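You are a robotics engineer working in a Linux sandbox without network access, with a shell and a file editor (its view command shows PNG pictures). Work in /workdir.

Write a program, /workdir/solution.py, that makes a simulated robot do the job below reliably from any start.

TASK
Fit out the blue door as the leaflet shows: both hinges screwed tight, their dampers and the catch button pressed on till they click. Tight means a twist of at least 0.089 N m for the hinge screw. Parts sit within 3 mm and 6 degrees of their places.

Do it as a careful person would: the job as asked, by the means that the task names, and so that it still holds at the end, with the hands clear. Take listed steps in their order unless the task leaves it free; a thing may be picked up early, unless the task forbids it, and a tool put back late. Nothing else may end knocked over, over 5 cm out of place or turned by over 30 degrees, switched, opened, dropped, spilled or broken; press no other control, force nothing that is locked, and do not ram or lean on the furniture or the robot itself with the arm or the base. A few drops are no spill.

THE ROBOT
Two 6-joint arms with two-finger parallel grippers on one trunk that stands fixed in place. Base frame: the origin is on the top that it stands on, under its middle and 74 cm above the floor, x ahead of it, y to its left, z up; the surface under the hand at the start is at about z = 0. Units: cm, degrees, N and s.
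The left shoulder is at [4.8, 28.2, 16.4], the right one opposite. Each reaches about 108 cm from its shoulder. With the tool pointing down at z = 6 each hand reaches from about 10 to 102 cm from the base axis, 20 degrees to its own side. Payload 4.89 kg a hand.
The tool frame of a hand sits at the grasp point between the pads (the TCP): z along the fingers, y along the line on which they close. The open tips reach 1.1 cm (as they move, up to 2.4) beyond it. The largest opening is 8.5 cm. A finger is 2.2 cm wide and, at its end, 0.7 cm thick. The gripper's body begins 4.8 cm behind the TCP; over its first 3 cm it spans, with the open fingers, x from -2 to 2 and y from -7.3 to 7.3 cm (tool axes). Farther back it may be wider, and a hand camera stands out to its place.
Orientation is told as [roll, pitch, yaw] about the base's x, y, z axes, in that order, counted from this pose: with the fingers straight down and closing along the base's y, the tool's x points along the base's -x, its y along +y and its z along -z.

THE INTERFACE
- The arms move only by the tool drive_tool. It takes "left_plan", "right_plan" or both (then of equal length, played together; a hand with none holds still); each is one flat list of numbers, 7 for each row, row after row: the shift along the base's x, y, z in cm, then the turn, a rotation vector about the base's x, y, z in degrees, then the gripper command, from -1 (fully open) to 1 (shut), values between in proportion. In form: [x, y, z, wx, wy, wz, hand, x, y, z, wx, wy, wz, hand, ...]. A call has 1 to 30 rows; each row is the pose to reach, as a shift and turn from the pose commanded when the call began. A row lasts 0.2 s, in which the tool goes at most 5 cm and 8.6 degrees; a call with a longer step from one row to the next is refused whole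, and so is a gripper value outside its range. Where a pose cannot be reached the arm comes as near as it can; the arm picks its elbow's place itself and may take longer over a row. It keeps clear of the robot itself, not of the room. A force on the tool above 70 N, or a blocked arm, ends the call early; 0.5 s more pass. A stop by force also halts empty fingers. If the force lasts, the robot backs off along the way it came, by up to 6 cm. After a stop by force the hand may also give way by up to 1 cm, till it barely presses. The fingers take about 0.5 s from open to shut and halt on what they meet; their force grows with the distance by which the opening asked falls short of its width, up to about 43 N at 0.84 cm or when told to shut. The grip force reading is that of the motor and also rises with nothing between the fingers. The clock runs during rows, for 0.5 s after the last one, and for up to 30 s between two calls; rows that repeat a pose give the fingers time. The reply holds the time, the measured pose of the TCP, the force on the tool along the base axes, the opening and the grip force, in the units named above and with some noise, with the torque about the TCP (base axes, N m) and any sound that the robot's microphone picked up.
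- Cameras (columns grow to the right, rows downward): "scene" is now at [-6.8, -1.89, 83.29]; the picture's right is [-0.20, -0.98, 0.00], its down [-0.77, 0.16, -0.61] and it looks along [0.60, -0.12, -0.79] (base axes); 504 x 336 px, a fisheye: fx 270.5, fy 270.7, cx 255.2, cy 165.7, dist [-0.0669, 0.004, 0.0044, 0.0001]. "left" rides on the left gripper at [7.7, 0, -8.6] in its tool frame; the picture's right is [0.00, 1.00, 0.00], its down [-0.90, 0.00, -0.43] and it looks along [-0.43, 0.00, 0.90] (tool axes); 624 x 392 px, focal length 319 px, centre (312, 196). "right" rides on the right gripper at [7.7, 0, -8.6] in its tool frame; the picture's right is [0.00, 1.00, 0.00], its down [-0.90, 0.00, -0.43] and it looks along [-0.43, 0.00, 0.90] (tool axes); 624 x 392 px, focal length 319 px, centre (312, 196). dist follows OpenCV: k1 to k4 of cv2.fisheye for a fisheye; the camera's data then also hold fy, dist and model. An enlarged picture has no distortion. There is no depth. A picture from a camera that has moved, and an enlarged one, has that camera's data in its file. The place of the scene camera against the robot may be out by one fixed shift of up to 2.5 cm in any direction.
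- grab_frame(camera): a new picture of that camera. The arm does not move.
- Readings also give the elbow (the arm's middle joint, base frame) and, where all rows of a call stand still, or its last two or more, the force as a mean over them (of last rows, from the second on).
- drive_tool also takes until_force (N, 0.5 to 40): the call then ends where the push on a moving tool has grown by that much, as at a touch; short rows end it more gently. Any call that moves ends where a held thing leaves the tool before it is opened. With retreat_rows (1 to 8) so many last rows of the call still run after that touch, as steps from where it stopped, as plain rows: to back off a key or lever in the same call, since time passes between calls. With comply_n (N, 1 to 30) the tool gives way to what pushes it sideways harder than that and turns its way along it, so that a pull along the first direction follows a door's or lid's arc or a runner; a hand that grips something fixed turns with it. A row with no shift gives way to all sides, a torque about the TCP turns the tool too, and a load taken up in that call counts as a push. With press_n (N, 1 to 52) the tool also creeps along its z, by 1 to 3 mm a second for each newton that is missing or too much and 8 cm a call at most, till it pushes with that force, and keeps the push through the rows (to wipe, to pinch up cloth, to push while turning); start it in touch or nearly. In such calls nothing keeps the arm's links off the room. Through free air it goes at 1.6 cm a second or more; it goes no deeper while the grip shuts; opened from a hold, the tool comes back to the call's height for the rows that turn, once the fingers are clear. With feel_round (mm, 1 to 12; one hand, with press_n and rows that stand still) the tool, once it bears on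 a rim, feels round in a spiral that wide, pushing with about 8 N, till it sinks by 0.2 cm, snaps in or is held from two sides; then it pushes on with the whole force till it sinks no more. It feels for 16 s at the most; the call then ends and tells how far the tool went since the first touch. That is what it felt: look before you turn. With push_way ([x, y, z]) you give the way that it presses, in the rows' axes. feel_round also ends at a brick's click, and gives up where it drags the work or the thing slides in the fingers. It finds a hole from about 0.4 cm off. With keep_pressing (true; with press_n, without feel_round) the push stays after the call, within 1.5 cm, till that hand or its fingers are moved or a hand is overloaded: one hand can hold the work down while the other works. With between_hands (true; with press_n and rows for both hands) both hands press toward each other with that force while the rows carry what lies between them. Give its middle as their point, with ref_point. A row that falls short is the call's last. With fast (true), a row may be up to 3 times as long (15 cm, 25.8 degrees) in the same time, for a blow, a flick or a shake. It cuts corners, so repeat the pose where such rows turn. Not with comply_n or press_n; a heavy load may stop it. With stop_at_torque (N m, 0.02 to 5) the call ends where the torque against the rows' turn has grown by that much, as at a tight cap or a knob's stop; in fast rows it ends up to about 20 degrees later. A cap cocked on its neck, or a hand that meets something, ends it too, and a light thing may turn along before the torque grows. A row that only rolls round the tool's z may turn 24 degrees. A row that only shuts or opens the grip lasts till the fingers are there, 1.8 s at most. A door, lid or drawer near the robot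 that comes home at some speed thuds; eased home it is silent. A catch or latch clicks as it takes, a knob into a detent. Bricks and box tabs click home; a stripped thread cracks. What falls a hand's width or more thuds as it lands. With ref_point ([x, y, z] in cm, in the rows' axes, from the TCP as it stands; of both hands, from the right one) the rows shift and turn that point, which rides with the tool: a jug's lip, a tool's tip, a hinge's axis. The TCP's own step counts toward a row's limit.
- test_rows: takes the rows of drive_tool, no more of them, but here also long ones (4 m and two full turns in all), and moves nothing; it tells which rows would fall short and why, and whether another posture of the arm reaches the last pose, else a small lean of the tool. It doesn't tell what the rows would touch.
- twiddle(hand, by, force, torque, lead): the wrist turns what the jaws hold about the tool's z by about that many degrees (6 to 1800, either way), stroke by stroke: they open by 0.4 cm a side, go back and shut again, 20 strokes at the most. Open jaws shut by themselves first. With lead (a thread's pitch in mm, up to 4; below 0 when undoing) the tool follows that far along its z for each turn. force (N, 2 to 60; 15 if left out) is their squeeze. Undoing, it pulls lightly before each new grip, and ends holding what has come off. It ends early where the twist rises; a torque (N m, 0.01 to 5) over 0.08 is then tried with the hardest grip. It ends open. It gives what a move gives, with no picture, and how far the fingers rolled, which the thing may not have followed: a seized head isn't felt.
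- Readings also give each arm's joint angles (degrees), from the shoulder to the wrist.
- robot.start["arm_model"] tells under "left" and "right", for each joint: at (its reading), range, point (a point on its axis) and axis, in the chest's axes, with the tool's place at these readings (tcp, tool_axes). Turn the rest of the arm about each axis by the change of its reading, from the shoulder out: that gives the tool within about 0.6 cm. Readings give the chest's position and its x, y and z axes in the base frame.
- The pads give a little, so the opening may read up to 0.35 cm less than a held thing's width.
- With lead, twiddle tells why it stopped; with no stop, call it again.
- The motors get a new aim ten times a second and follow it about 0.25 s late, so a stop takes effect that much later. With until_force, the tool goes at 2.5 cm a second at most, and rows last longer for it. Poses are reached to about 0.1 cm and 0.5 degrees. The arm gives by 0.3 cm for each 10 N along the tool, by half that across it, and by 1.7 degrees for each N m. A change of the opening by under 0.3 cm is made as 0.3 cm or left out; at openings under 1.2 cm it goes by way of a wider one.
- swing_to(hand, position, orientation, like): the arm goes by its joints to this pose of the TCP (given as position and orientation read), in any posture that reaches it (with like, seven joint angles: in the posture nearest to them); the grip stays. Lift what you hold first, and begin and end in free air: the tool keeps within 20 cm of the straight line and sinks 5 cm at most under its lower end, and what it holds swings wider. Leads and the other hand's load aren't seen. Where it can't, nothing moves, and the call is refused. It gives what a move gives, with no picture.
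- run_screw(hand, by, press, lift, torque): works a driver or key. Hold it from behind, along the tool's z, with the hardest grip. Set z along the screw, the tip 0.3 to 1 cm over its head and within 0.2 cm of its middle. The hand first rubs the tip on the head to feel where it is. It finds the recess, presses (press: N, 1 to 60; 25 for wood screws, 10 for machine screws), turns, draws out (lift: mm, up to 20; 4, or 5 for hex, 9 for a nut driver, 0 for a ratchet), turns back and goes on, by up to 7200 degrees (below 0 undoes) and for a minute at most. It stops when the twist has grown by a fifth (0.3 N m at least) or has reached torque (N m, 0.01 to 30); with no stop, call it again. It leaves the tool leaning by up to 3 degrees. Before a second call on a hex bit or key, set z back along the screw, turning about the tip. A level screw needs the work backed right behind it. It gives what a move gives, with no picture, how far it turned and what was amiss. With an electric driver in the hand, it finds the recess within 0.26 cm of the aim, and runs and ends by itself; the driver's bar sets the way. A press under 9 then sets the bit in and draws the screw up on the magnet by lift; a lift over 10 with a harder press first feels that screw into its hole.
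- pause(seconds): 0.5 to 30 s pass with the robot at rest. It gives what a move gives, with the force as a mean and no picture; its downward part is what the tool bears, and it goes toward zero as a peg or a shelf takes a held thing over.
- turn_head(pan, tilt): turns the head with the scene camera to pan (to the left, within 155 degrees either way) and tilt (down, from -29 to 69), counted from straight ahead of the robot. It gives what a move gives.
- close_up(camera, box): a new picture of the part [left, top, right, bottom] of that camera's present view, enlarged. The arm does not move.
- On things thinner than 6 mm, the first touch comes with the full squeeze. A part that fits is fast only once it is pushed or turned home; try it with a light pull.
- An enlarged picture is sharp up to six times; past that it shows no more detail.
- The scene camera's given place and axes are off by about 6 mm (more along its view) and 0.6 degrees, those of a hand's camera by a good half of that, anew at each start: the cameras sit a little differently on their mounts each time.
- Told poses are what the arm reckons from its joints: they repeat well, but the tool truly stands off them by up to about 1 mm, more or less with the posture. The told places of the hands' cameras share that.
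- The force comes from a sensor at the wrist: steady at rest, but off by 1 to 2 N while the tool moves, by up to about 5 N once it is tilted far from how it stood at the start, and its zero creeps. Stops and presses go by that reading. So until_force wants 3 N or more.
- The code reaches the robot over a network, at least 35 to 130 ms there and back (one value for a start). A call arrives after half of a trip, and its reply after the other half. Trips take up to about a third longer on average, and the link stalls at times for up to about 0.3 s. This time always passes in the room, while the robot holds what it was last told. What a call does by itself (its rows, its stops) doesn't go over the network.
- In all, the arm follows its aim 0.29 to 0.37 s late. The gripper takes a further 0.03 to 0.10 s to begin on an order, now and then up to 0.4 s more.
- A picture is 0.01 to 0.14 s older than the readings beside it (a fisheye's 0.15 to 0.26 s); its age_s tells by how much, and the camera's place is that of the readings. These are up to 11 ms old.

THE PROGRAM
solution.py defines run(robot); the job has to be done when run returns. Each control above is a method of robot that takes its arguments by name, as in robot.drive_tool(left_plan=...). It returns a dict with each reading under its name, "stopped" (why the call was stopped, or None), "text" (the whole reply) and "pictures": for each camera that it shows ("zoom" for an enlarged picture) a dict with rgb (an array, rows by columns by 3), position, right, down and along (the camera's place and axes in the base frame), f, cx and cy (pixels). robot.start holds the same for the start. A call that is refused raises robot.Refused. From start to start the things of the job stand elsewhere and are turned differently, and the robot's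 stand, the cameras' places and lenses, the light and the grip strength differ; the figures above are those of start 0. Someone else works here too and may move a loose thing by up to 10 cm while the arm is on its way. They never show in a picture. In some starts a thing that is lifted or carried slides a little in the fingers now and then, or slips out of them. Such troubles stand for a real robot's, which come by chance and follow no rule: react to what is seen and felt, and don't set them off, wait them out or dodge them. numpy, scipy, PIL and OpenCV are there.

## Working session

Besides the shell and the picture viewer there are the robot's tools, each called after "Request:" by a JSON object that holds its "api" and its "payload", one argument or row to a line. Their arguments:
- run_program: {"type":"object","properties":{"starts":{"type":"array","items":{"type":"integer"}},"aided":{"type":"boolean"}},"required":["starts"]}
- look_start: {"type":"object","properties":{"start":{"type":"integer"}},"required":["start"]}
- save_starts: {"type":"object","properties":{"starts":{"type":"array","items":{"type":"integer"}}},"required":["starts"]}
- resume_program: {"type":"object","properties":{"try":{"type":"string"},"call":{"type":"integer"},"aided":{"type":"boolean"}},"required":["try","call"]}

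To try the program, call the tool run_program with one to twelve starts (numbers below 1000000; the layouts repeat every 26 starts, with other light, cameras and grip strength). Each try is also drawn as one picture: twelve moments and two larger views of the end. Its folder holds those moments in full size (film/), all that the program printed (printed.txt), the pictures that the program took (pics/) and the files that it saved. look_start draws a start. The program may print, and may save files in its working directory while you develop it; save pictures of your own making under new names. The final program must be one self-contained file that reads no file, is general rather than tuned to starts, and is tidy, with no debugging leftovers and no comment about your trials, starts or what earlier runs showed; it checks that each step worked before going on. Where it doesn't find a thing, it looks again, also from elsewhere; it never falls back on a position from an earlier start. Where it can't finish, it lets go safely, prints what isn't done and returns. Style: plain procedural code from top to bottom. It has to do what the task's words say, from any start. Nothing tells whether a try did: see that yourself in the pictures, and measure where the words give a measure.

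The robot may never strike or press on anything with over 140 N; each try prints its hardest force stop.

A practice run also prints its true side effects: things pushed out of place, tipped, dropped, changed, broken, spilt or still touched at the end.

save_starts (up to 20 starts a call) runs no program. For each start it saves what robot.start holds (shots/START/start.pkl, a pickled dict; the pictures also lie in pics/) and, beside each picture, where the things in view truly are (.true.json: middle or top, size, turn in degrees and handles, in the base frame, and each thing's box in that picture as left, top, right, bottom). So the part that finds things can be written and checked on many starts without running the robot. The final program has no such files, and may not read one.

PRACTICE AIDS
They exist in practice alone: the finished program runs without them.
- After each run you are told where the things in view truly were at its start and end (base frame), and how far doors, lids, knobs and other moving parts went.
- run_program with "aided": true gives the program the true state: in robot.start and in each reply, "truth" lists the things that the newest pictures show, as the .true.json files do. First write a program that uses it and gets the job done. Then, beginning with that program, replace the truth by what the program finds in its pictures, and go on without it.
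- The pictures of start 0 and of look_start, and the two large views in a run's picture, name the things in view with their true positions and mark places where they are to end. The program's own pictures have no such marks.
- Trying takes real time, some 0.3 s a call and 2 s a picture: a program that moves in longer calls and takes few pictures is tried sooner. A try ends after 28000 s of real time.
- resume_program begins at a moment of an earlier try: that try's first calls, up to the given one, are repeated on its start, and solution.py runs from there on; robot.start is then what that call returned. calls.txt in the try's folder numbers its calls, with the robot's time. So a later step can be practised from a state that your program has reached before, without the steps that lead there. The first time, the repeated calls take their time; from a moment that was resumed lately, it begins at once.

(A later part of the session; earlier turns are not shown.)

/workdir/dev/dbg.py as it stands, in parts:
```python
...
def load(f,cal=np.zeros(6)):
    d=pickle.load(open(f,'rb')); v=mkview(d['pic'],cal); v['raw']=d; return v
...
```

View /tmp/lost.png

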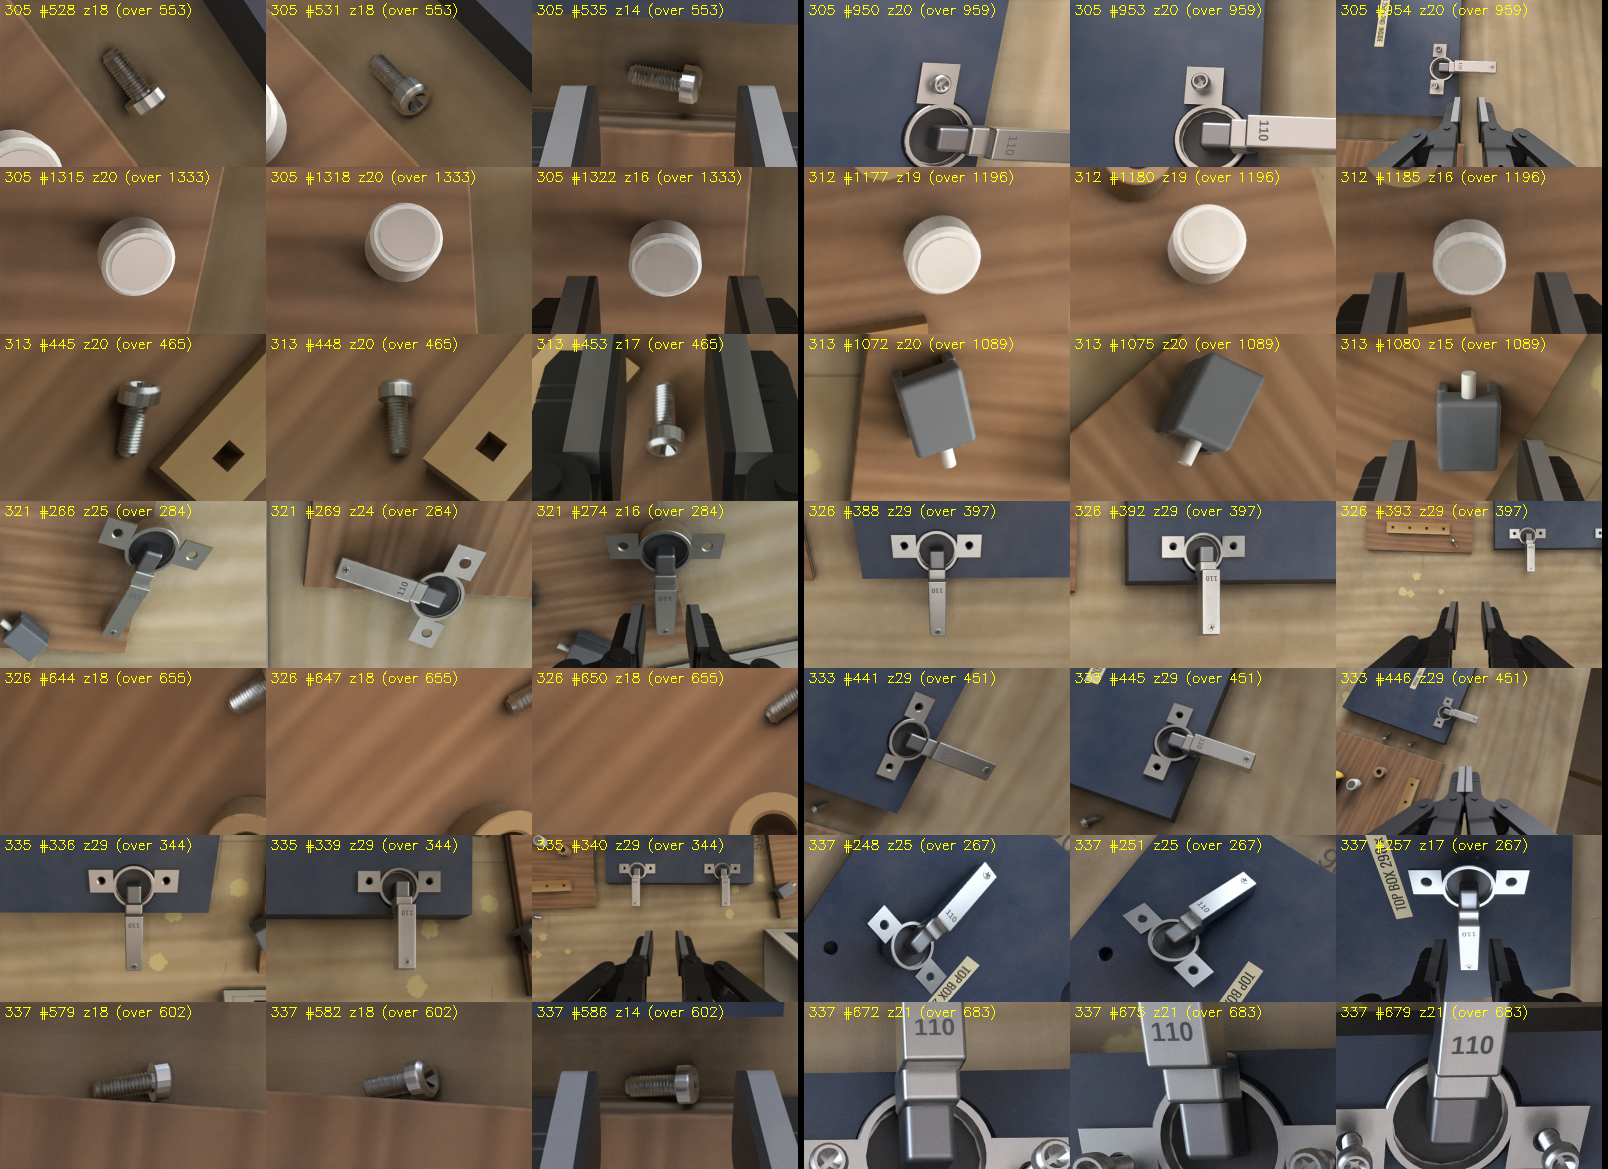

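```bash
cd /workdir; grep -h "^track door" runs/05[48]_*/log.txt runs/060_*/log.txt | awk '{print $NF}' | sort -n | awk '{a[NR]=$1} END{print NR,a[1],a[2],a[3],a[5],a[10],a[20],a[50],a[int(NR/2)]}'; grep -B12 -E "^track door.*share 0\.([01][0-9]|2[0-6])" runs/05[48]_*/log.txt runs/060_*/log.txt | grep -E "track door|wide|view" | grep -B2 -E "track door.*share 0\.([01][0-9]|2[0-6])" | cut -c1-150 | head -40
python3 - <<'EOF'
import json,glob,os,numpy as np
for r,a,b in (('061_start305',940,1020),('062_start326',340,470),('062_start333',400,520),('062_start335',300,420)):
    fs=sorted(glob.glob('/workdir/runs/'+r+'/pics/*_zoom.json'),key=lambda f:int(os.path.basename(f).split('_')[0]))
    print('\n'+r)
    for f in fs:
        n=int(os.path.basename(f).split('_')[0])
        if a<n<b:
            j=json.load(open(f)); p=np.array(j['position']); R=np.c_[j['right'],j['down'],j['along']]
            ray=R@np.array([(312-j['cx'])/j['f'],(196-j['cy'])/j['f'],1])
            print(*((n,'O') if p[2]>44 else (n,'f%d'%j['f'],(p+ray*(2-p[2])/ray[2])[:2].round(0).astype(int))),end=' | ')
EOF
```

```text
937 0.00 0.00 0.00 0.00 0.00 0.00 0.00 0.46
runs/054_start158/log.txt-   view 111 see_screw
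runs/054_start158/log.txt-   view 112 see_screw
runs/054_start158/log.txt:track door [0. 0. 0.] [-0.08, 0.0] share 0.00
--
runs/054_start158/log.txt-   view 122 see_screw
runs/054_start158/log.txt-   view 123 see_screw
runs/054_start158/log.txt:track door [0. 0. 0.] [-0.08, -1.38] share 0.00
--
runs/054_start162/log.txt-   view 136 see_screw
runs/054_start162/log.txt-   view 137 see_screw
runs/054_start162/log.txt:track door [0. 0. 0.] [0.32, -0.47] share 0.00
--
runs/054_start163/log.txt-   view 115 see_screw
runs/054_start163/log.txt-   view 116 see_screw
runs/054_start163/log.txt:track door [0. 0. 0.] [-0.2, 0.0] share 0.00
--
runs/054_start163/log.txt-   view 126 see_screw
runs/054_start163/log.txt-   view 127 see_screw
runs/054_start163/log.txt:track door [0. 0. 0.] [-0.2, 0.07] share 0.00
--
runs/054_start164/log.txt-   view 97 see_screw
runs/054_start164/log.txt-   view 98 see_screw
runs/054_start164/log.txt:track door [0. 0. 0.] [0.0, 1.26] share 0.00
--
runs/054_start164/log.txt-   view 108 see_screw
runs/054_start164/log.txt-   view 109 see_screw
runs/054_start164/log.txt:track door [0. 0. 0.] [-0.37, 1.26] share 0.00
--
runs/054_start164/log.txt-   view 124 see_screw
runs/054_start164/log.txt-   view 125 see_screw
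runs/054_start164/log.txt:track door [0. 0. 0.] [-0.37, 1.26] share 0.00
--
runs/054_start164/log.txt-   view 127 see_screw
runs/054_start164/log.txt-   view 128 see_screw
runs/054_start164/log.txt:track door [0. 0. 0.] [-0.37, 1.26] share 0.00
--
runs/054_start164/log.txt-   view 149 see_screw
runs/054_start164/log.txt-   view 150 see_screw
runs/054_start164/log.txt:track door [0. 0. 0.] [1.38, -0.9] share 0.00
--

061_start305
947 f920 [41 -6] | 950 f851 [40 -6] | 953 f926 [41 -6] | 954 f319 [ 45 -10] | 959 O | 962 O | 965 O | 968 O | 971 O | 974 O | 979 O | 982 O | 985 O | 988 O | 991 O | 994 O | 998 f948 [41 -6] | 1001 f881 [41 -6] | 1004 f875 [41 -6] | 1005 f319 [49 -6] | 
062_start326
356 f757 [27 49] | 360 f719 [27 48] | 363 f792 [27 48] | 367 f516 [27 49] | 375 f460 [50 -2] | 376 f319 [53 -2] | 377 f436 [56 -2] | 385 f743 [49 -2] | 388 f797 [49 -2] | 392 f736 [49 -3] | 393 f319 [ 56 -14] | 397 O | 400 O | 403 O | 406 O | 409 O | 412 O | 417 O | 421 O | 424 O | 427 O | 430 O | 433 O | 438 f738 [49 -3] | 441 f738 [49 -2] | 444 f797 [49 -3] | 445 f319 [57 -3] | 449 f772 [48 14] | 452 f715 [48 14] | 455 f777 [48 14] | 456 f319 [55  7] | 462 f1703 [ 30 -15] | 465 f1862 [ 30 -16] | 468 f1845 [ 30 -16] | 
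062_start333
405 f749 [48 -9] | 408 f792 [48 -9] | 411 f723 [49 -9] | 412 f319 [ 57 -20] | 415 f1715 [ 43 -42] | 418 f1862 [ 43 -43] | 421 f1811 [ 44 -43] | 427 f1545 [ 43 -43] | 438 f749 [48 -9] | 441 f727 [48 -9] | 445 f794 [48 -9] | 446 f319 [ 53 -15] | 451 O | 454 O | 457 O | 460 O | 463 O | 466 O | 471 O | 474 O | 478 O | 481 O | 484 O | 487 O | 492 f1795 [48  6] | 495 f1718 [48  6] | 498 f1880 [48  6] | 501 f1868 [47  7] | 504 f1795 [47  7] | 507 f1763 [47  7] | 513 f1703 [ 35 -18] | 516 f1841 [ 35 -18] | 519 f1841 [ 36 -18] | 
062_start335
301 f319 [58 -7] | 307 f1691 [ 42 -34] | 310 f1845 [ 41 -35] | 313 f1841 [ 42 -35] | 318 f1564 [ 41 -34] | 333 f738 [44 -3] | 336 f800 [44 -3] | 339 f738 [44 -3] | 340 f319 [ 51 -14] | 344 O | 347 O | 350 O | 353 O | 356 O | 359 O | 364 O | 367 O | 371 O | 374 O | 377 O | 380 O | 385 f736 [44 -3] | 388 f738 [44 -3] | 392 f757 [44 -3] | 393 f319 [55 -1] | 399 f1688 [ 27 -18] | 402 f1862 [ 27 -18] | 405 f1841 [ 27 -18] | 409 f1605 [ 27 -17] | 417 f530 [40  0] | 418 f319 [41 -4] | 419 f1403 [ 40 -10] | 
```

```bash
cd /workdir && python3 - <<'EOF'
import glob,re
sh=[]
for f in sorted(glob.glob('/workdir/runs/05[48]_*/log.txt')+glob.glob('/workdir/runs/060_*/log.txt')):
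    L=open(f).read().split('\n')
    for i,l in enumerate(L):
        if l.startswith('wide'):
            s=float(L[i+1].split()[-1]); w=float(l.split()[-1]); sh.append(s)
            v=[float(x) for x in re.search(r'\[(.*?)\]',l)[1].split()]
            if s<.36 or max(map(abs,v))>.55: print(f[14:-8],L[i-1].strip(),'|',l,'|',L[i+1][:70],'|',L[i+2][:60] if L[i+2].startswith('meas') else '')
import numpy as np
print(len(sh),np.percentile(sh,[0,1,5,50]))
EOF
```

```text
054_start157 view 117 set_screw | wide [ 0.056 -0.046] yaw -0.09 share 0.93 | track door [0.1   0.003 0.053] [-1.8, 0.12] share 0.33 | 
054_start157 view 141 check_screw | wide [-0.191 -0.005] yaw 0.39 share 0.83 | track door [-0.044 -0.003  0.044] [-0.78, 0.71] share 0.33 | measured screw [0.005 0.007 0.155] [-0.073 -0.005 -0.169] sh
054_start157 view 149 check_screw | wide [-0.149 -0.129] yaw 0.13 share 0.86 | track door [-0.004 -0.034  0.064] [-0.78, -0.23] share 0.35 | measured screw [-0.026 -0.03   0.144] [-0.142  0.159  0.045]
054_start157 view 153 check_screw | wide [-0.091  0.302] yaw 0.29 share 0.73 | track door [ 0.028 -0.017  0.019] [-0.78, 0.29] share 0.32 | measured screw [-0.002 -0.01   1.054] [ 0.64  -0.393 -0.185]
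054_start157 view 157 check_screw | wide [-0.234  0.459] yaw 0.43 share 0.82 | track door [-0.05   0.1    0.027] [-0.78, -0.03] share 0.34 | measured screw [-0.024  0.004  0.148] [-0.038  0.174  0.047]
054_start158 view 79 check_hinge | wide [0.025 0.281] yaw -2.53 share 0.88 | track door [-0.004 -0.035 -0.009] [0.0] share 0.35 | measured hinge [-0.012  0.047  0.012] [-0.122 -0.325  0.   ]
054_start158 view 139 check_screw | wide [-0.131 -0.054] yaw -2.61 share 0.77 | track door [-0.042 -0.028  0.072] [0.45, -0.77] share 0.34 | measured screw [0.04  0.019 0.968] [ 0.59   0.068 -0.235] sh
054_start162 view 153 check_screw | wide [-0.088 -0.047] yaw -0.53 share 0.85 | track door [-0.05   0.013 -0.028] [1.32, 0.23] share 0.32 | measured screw [0.076 0.036 0.888] [-0.151 -1.21  -0.073] sh
054_start162 view 157 check_screw | wide [-0.13  -0.226] yaw -0.57 share 0.86 | track door [-0.023 -0.202  0.039] [-0.13, 0.23] share 0.34 | measured screw [0.025 0.028 0.186] [-0.261 -0.202 -0.004] sh
054_start163 view 135 check_screw | wide [-0.039 -0.111] yaw -0.13 share 0.80 | track door [ 0.046 -0.065  0.014] [0.5, 1.18] share 0.30 | measured screw [-0.025  0.025  0.915] [0.238 0.258 0.1  ] sh
054_start163 view 139 check_screw | wide [-0.228 -0.103] yaw -0.07 share 0.78 | track door [-0.114 -0.12  -0.034] [-0.34, 1.18] share 0.28 | measured screw [0.023 0.001 0.249] [-0.443  0.434 -0.082] sh
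054_start163 view 143 check_screw | wide [-0.158  0.069] yaw -0.05 share 0.67 | track door [-0.016  0.022  0.061] [0.08, 1.18] share 0.29 | measured screw [-0.011 -0.035  1.108] [ 0.393 -0.092 -0.141]
054_start163 view 147 check_screw | wide [-0.117  0.025] yaw 0.06 share 0.76 | track door [-0.002  0.012 -0.001] [0.07, 1.18] share 0.32 | measured screw [ 0.025 -0.049 -0.073] [0.065 0.374 0.033] sh
054_start163 view 151 check_screw | wide [-0.114  0.005] yaw -0.02 share 0.82 | track door [0.008 0.002 0.026] [0.07, 1.13] share 0.34 | measured screw [-0.016 -0.009  0.953] [ 1.278 -1.2   -0.065]
054_start163 view 155 check_screw | wide [-0.163 -0.09 ] yaw -0.09 share 0.80 | track door [-0.034  0.008  0.006] [0.07, 1.09] share 0.33 | measured screw [-0.006 -0.016  0.217] [ 0.813  0.18  -0.165]
054_start163 view 159 check_screw | wide [-0.086 -0.002] yaw -0.05 share 0.69 | track door [ 0.041 -0.031  0.043] [0.07, -0.8] share 0.34 | measured screw [0.012 0.005 1.062] [-0.246  0.36  -0.12 ] sh
054_start163 view 204 check_damper | wide [-0.023  0.054] yaw 0.02 share 0.76 | track door [0.023 0.042 0.016] [0.34, 0.03] share 0.33 | measured damper [-0.004 -0.007  0.021] [0.258 0.215 0.099] s
054_start165 view 124 check_hinge | wide [0.002 0.248] yaw -2.90 share 0.85 | track door [-0.006 -0.03  -0.012] [0.7] share 0.32 | measured hinge [-0.024  0.014 -0.002] [-0.267 -0.266 -0.005]
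054_start165 view 220 check_screw | wide [-0.079  0.02 ] yaw -2.58 share 0.77 | track door [0.036 0.057 0.038] [-0.27, -2.99] share 0.35 | measured screw [ 0.047 -0.022  0.124] [-0.422 -0.114 -0.027]
054_start165 view 232 check_screw | wide [-0.15   0.025] yaw -2.70 share 0.84 | track door [ 0.006 -0.031  0.031] [-0.13, -1.92] share 0.34 | measured screw [-0.001  0.067  0.944] [-0.426 -1.017 -0.031]
054_start167 view 134 check_screw | wide [-0.128  0.049] yaw -4.56 share 0.80 | track door [ 0.062  0.011 -0.093] [-0.38, 0.47] share 0.35 | measured screw [0.025 0.01  0.159] [-0.079  0.275 -0.017] sh
054_start167 view 146 check_screw | wide [-0.168  0.035] yaw -4.47 share 0.85 | track door [0.029 0.088 0.045] [0.92, -0.06] share 0.33 | measured screw [-0.005 -0.056  0.888] [ 0.488 -0.076  0.027]
054_start167 view 150 check_screw | wide [-0.251 -0.12 ] yaw -4.58 share 0.85 | track door [-0.001 -0.112 -0.034] [0.92, -1.33] share 0.30 | measured screw [-0.003  0.082  0.223] [ 0.194 -0.26  -0.084]
054_start167 view 154 check_screw | wide [-0.244  0.323] yaw -4.55 share 0.70 | track door [-0.056 -0.008 -0.033] [0.92, -0.59] share 0.33 | measured screw [0.045 0.004 0.917] [ 0.521 -0.158  0.048] sh
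054_start172 view 168 check_screw | wide [-0.212  0.074] yaw -1.93 share 0.84 | track door [-0.045  0.018  0.015] [-0.29, 0.65] share 0.34 | measured screw [ 0.005 -0.006  0.154] [-0.199  0.02  -0.074]
054_start172 view 172 check_screw | wide [-0.164 -0.032] yaw -1.90 share 0.79 | track door [-0.08  -0.011 -0.004] [-0.29, -0.45] share 0.30 | measured screw [0.059 0.012 1.023] [-0.548 -1.147 -0.077] sh
054_start172 view 176 check_screw | wide [-0.242 -0.079] yaw -2.34 share 0.78 | track door [-0.133 -0.057 -0.07 ] [-0.29, -0.31] share 0.33 | measured screw [0.044 0.038 0.042] [-0.055  0.19   0.071] sh
054_start172 view 180 check_screw | wide [-0.175  0.307] yaw -2.29 share 0.73 | track door [-0.051 -0.019  0.005] [-0.29, 0.1] share 0.34 | measured screw [0.041 0.008 1.021] [-0.912  0.743 -0.085] sh
054_start174 view 109 check_hinge | wide [0.089 0.007] yaw -4.27 share 0.78 | track door [ 0.077  0.005 -0.036] [1.24] share 0.34 | measured hinge [-0.048 -0.004  0.061] [-0.195  0.108 -0.001]
054_start174 view 165 check_screw | wide [-0.008  0.016] yaw -4.65 share 0.64 | track door [0.089 0.006 0.01 ] [0.42, 1.49] share 0.34 | measured screw [-0.004 -0.002  1.015] [0.592 0.18  0.053] sh
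054_start174 view 169 check_screw | wide [-0.153  0.026] yaw -4.60 share 0.77 | track door [ 0.01   0.042 -0.037] [0.07, 1.49] share 0.35 | measured screw [ 0.015 -0.004  0.129] [ 0.239 -0.08   0.017]
054_start174 view 177 check_screw | wide [-0.197 -0.188] yaw -4.70 share 0.79 | track door [-0.033 -0.027 -0.031] [0.44, 1.49] share 0.35 | measured screw [ 0.032 -0.019  0.127] [-0.019  0.446  0.062]
054_start174 view 181 check_screw | wide [-0.17  -0.029] yaw -4.46 share 0.80 | track door [-0.014  0.013 -0.051] [0.44, 0.81] share 0.35 | measured screw [0.027 0.007 1.031] [-0.228 -0.332  0.071] sh
054_start174 view 189 check_screw | wide [-0.211  0.301] yaw -4.69 share 0.73 | track door [ 0.014  0.025 -0.001] [0.44, 1.67] share 0.34 | measured screw [0.029 0.002 1.018] [ 0.501 -0.365  0.169] sh
054_start174 view 208 check_damper | wide [ 0.016 -0.08 ] yaw -4.99 share 0.87 | track door [ 0.045 -0.032  0.027] [0.43, 1.89] share 0.33 | measured damper [-0.042 -0.007 -0.047] [-0.364  0.274  1.085
054_start174 view 238 check_button | wide [-0.015  0.03 ] yaw -5.01 share 0.74 | track door [-0.027  0.002  0.002] [0.43, 2.01] share 0.32 | measured button [ 0.043  0.027 -0.005] [ 0.281  0.796 -0.612
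054_start176 view 139 check_screw | wide [-0.2    0.029] yaw -0.09 share 0.78 | track door [-0.053 -0.02  -0.005] [0.41, 0.31] share 0.32 | measured screw [0.008 0.02  0.157] [ 0.131  0.141 -0.174] sh
054_start176 view 147 check_screw | wide [-0.167  0.097] yaw 0.18 share 0.78 | track door [-0.022  0.006 -0.053] [0.57, 0.31] share 0.35 | measured screw [0.004 0.046 0.141] [ 0.002  0.066 -0.118] sh
054_start176 view 151 check_screw | wide [-0.192  0.107] yaw 0.10 share 0.82 | track door [-0.079  0.082 -0.09 ] [0.57, 0.82] share 0.34 | measured screw [0.029 0.031 1.022] [ 0.08  -0.239  0.215] sh
054_start176 view 178 check_damper | wide [-0.023  0.004] yaw -0.17 share 0.82 | track door [ 0.044 -0.01  -0.008] [0.7, 0.01] share 0.33 | measured damper [0.027 0.009 0.055] [0.718 0.002 0.709] shar
054_start177 view 151 check_screw | wide [-0.159 -0.007] yaw 0.07 share 0.80 | track door [-0.02  -0.024 -0.005] [-0.16, -1.57] share 0.33 | measured screw [0.009 0.045 1.047] [-0.491 -0.532  0.088] sh
054_start177 view 155 check_screw | wide [-0.094 -0.114] yaw -0.04 share 0.81 | track door [ 0.034 -0.022 -0.027] [-0.16, 1.51] share 0.35 | measured screw [-0.003  0.004  0.09 ] [-0.013 -0.049 -0.06 ]
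054_start177 view 163 check_screw | wide [-0.169  0.373] yaw 0.15 share 0.83 | track door [-0.002 -0.02  -0.005] [-0.16, -1.43] share 0.34 | measured screw [-0.013  0.025  0.155] [-0.538 -0.248 -0.014]
054_start181 view 143 check_screw | wide [-0.166  0.107] yaw 0.67 share 0.81 | track door [ 0.002  0.048 -0.048] [1.44, 0.62] share 0.32 | measured screw [ 0.012 -0.02   0.943] [ 0.265 -0.685 -0.21 ]
058_start182 view 139 check_screw | wide [-0.092  0.059] yaw 0.08 share 0.87 | track door [0.041 0.058 0.014] [0.86, -0.17] share 0.32 | measured screw [-0.021 -0.029  0.912] [0.623 0.226 0.048] sh
058_start191 view 193 check_damper | wide [ 0.039 -0.022] yaw -2.97 share 0.85 | track door [ 0.046 -0.054 -0.005] [-0.44, -0.44] share 0.35 | measured damper [ 0.004 -0.003  0.051] [-0.666 -0.009 -0.112
058_start191 view 208 check_button | wide [-0.034 -0.012] yaw -3.01 share 0.86 | track door [-0.018  0.001  0.022] [-0.44, -0.44] share 0.33 | measured button [-0.    -0.026 -0.004] [0.164 0.448 0.449] s
058_start193 view 79 check_hinge | wide [-0.046  0.248] yaw -4.13 share 0.74 | track door [-0.007  0.032 -0.03 ] [-2.03] share 0.35 | measured hinge [0.068 0.017 0.067] [ 0.033  0.307 -0.254] sh
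058_start200 view 229 check_screw | wide [-0.246  0.066] yaw -4.84 share 0.92 | track door [-0.05  -0.04   0.067] [0.38, -1.27] share 0.32 | measured screw [0.005 0.011 0.04 ] [-0.247 -0.342 -0.078] sh
058_start200 view 233 check_screw | wide [-0.27   0.315] yaw -4.90 share 0.75 | track door [-0.045 -0.032 -0.   ] [0.38, -0.74] share 0.34 | measured screw [-0.037  0.006  1.016] [-0.115 -1.207 -0.127]
058_start200 view 237 check_screw | wide [-0.162  0.383] yaw -5.08 share 0.86 | track door [-0.008 -0.034  0.007] [0.38, 0.43] share 0.34 | measured screw [0.05  0.03  0.252] [-0.339  0.317 -0.016] sh
058_start200 view 278 check_button | wide [-0.033  0.005] yaw -5.16 share 0.98 | track door [-0.02   0.002 -0.004] [0.21, -0.82] share 0.26 | measured button [-0.03  -0.043  0.163] [-0.234  1.191 -0.143
060_start209 view 112 set_screw | wide [-0.04   0.041] yaw -0.21 share 0.85 | track door [ 0.002  0.035 -0.02 ] [-0.42, 0.0] share 0.27 | 
060_start209 view 166 check_screw | wide [-0.102  0.241] yaw -0.08 share 0.60 | track door [ 0.024 -0.028  0.055] [-0.19, 0.58] share 0.31 | measured screw [-0.013 -0.015  1.013] [ 0.908  1.094 -0.084]
060_start209 view 170 check_screw | wide [-0.169  0.321] yaw 0.11 share 0.82 | track door [0.014 0.001 0.033] [-0.19, 0.23] share 0.31 | measured screw [-0.026 -0.008  0.185] [ 0.443 -0.07  -0.101]
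060_start210 view 137 check_screw | wide [-0.169  0.06 ] yaw -2.60 share 0.74 | track door [-0.111  0.02  -0.025] [0.26, 1.09] share 0.35 | measured screw [0.069 0.014 1.007] [ 0.489  0.09  -0.021] sh
060_start210 view 141 check_screw | wide [-0.163  0.026] yaw -2.50 share 0.75 | track door [-0.023  0.009 -0.08 ] [-0.21, 1.09] share 0.34 | measured screw [0.036 0.002 0.174] [-0.138 -0.033  0.05 ] sh
060_start210 view 145 check_screw | wide [-0.154  0.063] yaw -2.42 share 0.69 | track door [-0.015  0.01   0.079] [-0.67, 1.09] share 0.33 | measured screw [0.021 0.033 1.017] [-0.122 -0.906  0.081] sh
060_start210 view 180 check_damper | wide [-0.023 -0.065] yaw -2.34 share 0.84 | track door [ 0.004 -0.037  0.033] [-0.36, 0.72] share 0.31 | measured damper [-0.014  0.024  0.066] [0.448 0.164 0.716] s
060_start212 view 164 check_screw | wide [-0.197  0.019] yaw -1.01 share 0.88 | track door [ 0.001  0.03  -0.003] [-0.22, 0.43] share 0.35 | measured screw [-0.039 -0.01   0.097] [-0.17  -0.474 -0.017]
060_start213 view 167 check_screw | wide [-0.146  0.073] yaw 0.18 share 0.90 | track door [ 0.022  0.062 -0.049] [-0.2, -0.19] share 0.34 | measured screw [-0.026  0.004  0.092] [ 0.441 -0.099  0.018]
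060_start213 view 179 check_screw | wide [-0.152  0.06 ] yaw 0.19 share 0.90 | track door [0.005 0.074 0.114] [0.77, -0.45] share 0.32 | measured screw [-0.016 -0.006  0.968] [-1.23  -0.215  0.11 ]
060_start215 view 135 check_screw | wide [-0.051  0.026] yaw 0.03 share 0.77 | track door [ 0.033  0.039 -0.026] [-0.7, 0.13] share 0.30 | measured screw [ 0.03  -0.005  0.163] [-0.306  0.521 -0.034]
060_start215 view 143 check_screw | wide [-0.144  0.07 ] yaw 0.29 share 0.84 | track door [-0.004  0.02   0.085] [-0.24, 0.13] share 0.33 | measured screw [0.021 0.002 0.203] [ 0.021 -0.099 -0.177] sh
060_start216 view 72 check_hinge | wide [ 0.037 -0.039] yaw -0.20 share 0.83 | track door [0.068 0.031 0.036] [] share 0.31 | measured hinge [ 0.002 -0.04   0.063] [-0.212  0.46   0.461]
060_start216 view 179 check_screw | wide [-0.103 -0.05 ] yaw -0.15 share 0.75 | track door [ 0.011 -0.071 -0.037] [0.25, 0.25] share 0.31 | measured screw [0.006 0.004 1.044] [0.916 1.467 0.084] share
060_start216 view 191 check_screw | wide [-0.072  0.101] yaw -0.17 share 0.77 | track door [ 0.045 -0.004  0.072] [0.03, 0.25] share 0.33 | measured screw [0.028 0.058 0.201] [-0.176  0.351 -0.006] sh
060_start216 view 195 check_screw | wide [-0.092  0.066] yaw -0.16 share 0.84 | track door [0.013 0.047 0.046] [0.03, -0.05] share 0.31 | measured screw [-0.02   0.004  0.987] [ 0.177 -0.228 -0.011]
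060_start216 view 199 check_screw | wide [-0.163 -0.026] yaw -0.26 share 0.86 | track door [-0.027  0.01   0.037] [0.03, -0.04] share 0.31 | measured screw [-0.008  0.001  0.172] [-0.57   0.044  0.03 ]
060_start216 view 222 check_damper | wide [-0.01  -0.016] yaw -0.41 share 0.84 | track door [ 0.01  -0.013  0.022] [0.13, 0.75] share 0.35 | measured damper [-0.001  0.029  0.067] [ 1.469  0.193 -0.545
060_start218 view 158 check_screw | wide [-0.093 -0.006] yaw 2.84 share 0.75 | track door [-0.051  0.013 -0.017] [0.33, 0.32] share 0.34 | measured screw [0.025 0.002 1.043] [-0.202  0.658 -0.055] sh
060_start218 view 162 check_screw | wide [-0.065  0.022] yaw 3.08 share 0.78 | track door [-0.019  0.034 -0.02 ] [-0.28, 0.32] share 0.35 | measured screw [ 0.041 -0.009  0.162] [ 0.223  0.017 -0.015]
060_start218 view 166 check_screw | wide [-0.056  0.036] yaw 3.08 share 0.78 | track door [-0.06   0.059 -0.053] [0.63, 0.32] share 0.34 | measured screw [ 0.087 -0.043  1.019] [-0.399  0.432 -0.013]
060_start220 view 178 check_screw | wide [-0.112  0.014] yaw -0.16 share 0.77 | track door [ 0.013  0.017 -0.019] [-0.31, 0.05] share 0.35 | measured screw [-0.02   0.006  0.969] [ 0.345 -0.376 -0.001]
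060_start220 view 182 check_screw | wide [-0.149  0.016] yaw -0.19 share 0.81 | track door [-0.054 -0.072 -0.067] [-0.31, 0.05] share 0.25 | 
060_start220 view 198 check_screw | wide [-0.063  0.033] yaw -0.07 share 0.78 | track door [-0.072 -0.014 -0.054] [-0.54, 0.05] share 0.30 | measured screw [0.019 0.033 0.167] [ 0.381 -0.34  -0.01 ] sh
060_start220 view 202 check_screw | wide [-0.131  0.085] yaw -0.02 share 0.73 | track door [0.004 0.005 0.046] [-0.64, 0.05] share 0.31 | measured screw [-0.01  -0.019  1.137] [-0.079  0.199 -0.079]
060_start220 view 214 check_screw | wide [-0.176 -0.009] yaw -0.09 share 0.91 | track door [-0.002 -0.024  0.079] [-0.28, 0.51] share 0.33 | measured screw [-0.031  0.004  0.106] [-0.029  0.18   0.163]
060_start220 view 233 check_damper | wide [ 0.017 -0.017] yaw -0.27 share 0.83 | track door [ 0.011 -0.022  0.011] [0.02, 1.44] share 0.34 | measured damper [0.009 0.021 0.122] [ 0.363  0.32  -0.025] s
060_start220 view 237 check_damper | wide [0.025 0.014] yaw -0.29 share 0.82 | track door [ 0.032 -0.007  0.035] [0.09, 1.44] share 0.34 | measured damper [-0.005 -0.004  0.027] [ 0.376  0.128 -0.137
060_start221 view 140 set_screw | wide [0.011 0.024] yaw -1.17 share 0.86 | track door [0.01  0.034 0.046] [0.59, 0.59] share 0.35 | 
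060_start221 view 157 check_screw | wide [-0.219  0.112] yaw -0.81 share 0.83 | track door [-0.04   0.038 -0.089] [0.7, 0.59] share 0.34 | measured screw [ 0.005 -0.008  0.208] [0.251 0.119 0.063] sh
060_start221 view 165 check_screw | wide [-0.15  -0.091] yaw -1.02 share 0.82 | track door [-0.027 -0.057 -0.072] [0.7, 0.6] share 0.34 | measured screw [0.02  0.023 0.139] [ 0.646 -0.356 -0.079] sh
060_start222 view 105 set_screw | wide [-0.099 -0.001] yaw 3.00 share 0.48 | track door [-0.107 -0.102 -0.014] [-0.58, 0.0] share 0.32 | 
060_start222 view 112 set_screw | wide [-0.105  0.117] yaw 1.84 share 0.80 | track door [-0.083  0.043 -0.083] [1.42, 0.0] share 0.33 | 
060_start222 view 117 check_hinge | wide [0.017 0.347] yaw 2.29 share 0.81 | track door [ 0.415  0.097 -0.018] [1.42] share 0.31 | measured hinge [0.043 0.025 0.038] [ 0.052 -0.279  0.112] sh
060_start222 view 135 check_screw | wide [-0.451 -0.01 ] yaw 2.10 share 0.83 | track door [-0.317 -0.011  0.028] [-0.1, 3.0] share 0.32 | measured screw [-0.006  0.007  1.029] [0.688 0.599 0.016] sh
060_start222 view 143 check_screw | wide [-0.126  0.02 ] yaw 2.23 share 0.61 | track door [-0.05   0.046 -0.001] [-0.39, 3.0] share 0.29 | measured screw [0.022 0.001 1.05 ] [ 0.195 -0.258 -0.021] sh
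060_start222 view 147 check_screw | wide [-0.103 -0.065] yaw 2.33 share 0.81 | track door [-0.035 -0.022  0.008] [0.12, 3.0] share 0.29 | measured screw [0.019 0.001 0.156] [-0.572  0.377 -0.032] sh
060_start222 view 151 check_screw | wide [-0.163 -0.022] yaw 2.08 share 0.80 | track door [-0.083  0.045 -0.029] [0.12, -0.21] share 0.27 | measured screw [-0.031  0.008  0.844] [ 0.93   0.265 -0.08 ]
060_start222 view 155 check_screw | wide [-0.066 -0.02 ] yaw 1.95 share 0.78 | track door [ 0.01  -0.009 -0.023] [0.12, 0.41] share 0.35 | measured screw [0.023 0.034 0.26 ] [-0.298 -0.143  0.109] sh
060_start222 view 163 check_screw | wide [-0.058  0.402] yaw 2.09 share 0.84 | track door [ 0.028 -0.001  0.044] [0.12, 1.94] share 0.35 | measured screw [0.01  0.017 0.12 ] [-0.259  0.354  0.116] sh
060_start223 view 131 check_screw | wide [-0.373 -0.197] yaw 0.24 share 0.86 | track door [-0.291 -0.139  0.009] [0.23, -0.03] share 0.32 | measured screw [ 0.076 -0.015  0.128] [-0.671  0.222 -0.189]
060_start223 view 135 check_screw | wide [-0.061 -0.024] yaw 0.21 share 0.81 | track door [-0.021  0.008 -0.018] [0.23, -0.81] share 0.35 | measured screw [0.05  0.022 0.937] [ 0.448 -0.831 -0.019] sh
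060_start223 view 139 check_screw | wide [-0.187 -0.137] yaw 0.01 share 0.80 | track door [-0.1   -0.043 -0.041] [0.23, -1.02] share 0.29 | measured screw [ 0.04  -0.01   0.171] [ 0.072  0.04  -0.032]
060_start223 view 147 check_screw | wide [-0.181  0.287] yaw -0.06 share 0.81 | track door [-0.045 -0.039  0.008] [0.23, -1.4] share 0.31 | measured screw [-0.021  0.015  0.017] [-0.195 -0.186 -0.14 ]
060_start224 view 147 check_screw | wide [-0.136  0.014] yaw -1.43 share 0.84 | track door [-0.022  0.028  0.121] [0.4, 0.43] share 0.32 | measured screw [0.029 0.009 0.123] [-0.283 -0.282  0.03 ] sh
060_start224 view 163 check_screw | wide [-0.199  0.124] yaw -2.62 share 0.42 | track door [-0.019  0.089  0.01 ] [0.4, 1.27] share 0.34 | measured screw [ 0.03  -0.036  0.169] [0.114 0.166 0.079] sh
852 [0.25   0.2951 0.33   0.46  ]
```

```bash
cd /workdir && cmp solution.py dev/sol_061_final.py && echo same && python3 -m py_compile solution.py && wc -l solution.py && sed -n 1,40p solution.py && grep -n -i -E "truth|open\(|pickle|imwrite|\.save\(|start [0-9]|trial|debug" solution.py | head
```

```text
same
1679 solution.py
"""Fit out the blue door: two hinges, four screws, two dampers and the catch button, in the leaflet's order.

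The hands' cameras find the door and the parts by laying models of them on the edges in the pictures.
Each part is looked at, picked up, measured in the fingers and set in by touch. The screws are turned
tight between the fingertips and tested; the dampers and the button are pressed on till they click.

Lengths are in cm and angles in degrees. A pose is a 4 x 4 matrix, in the base frame unless told otherwise.
"""
import itertools

import cv2
import numpy as np
from scipy import ndimage
from scipy.spatial import ConvexHull
from scipy.spatial.transform import Rotation

X, Y, Z = np.eye(3)

# ---------------------------------------------------------------- geometry

def unit(v):
    v = np.asarray(v, float)
    return v / np.linalg.norm(v)


def turn(vector):
    """Rotation matrix of a rotation vector in degrees."""
    return cv2.Rodrigues(np.radians(np.asarray(vector, float)))[0]


def turn_vector(R):
    return Rotation.from_matrix(R).as_rotvec(degrees=True)


def angle(a, b):
    return np.degrees(np.arccos(np.clip(unit(a) @ unit(b), -1, 1)))


def pose(R=np.eye(3), p=(0, 0, 0)):
    T = np.eye(4)
```

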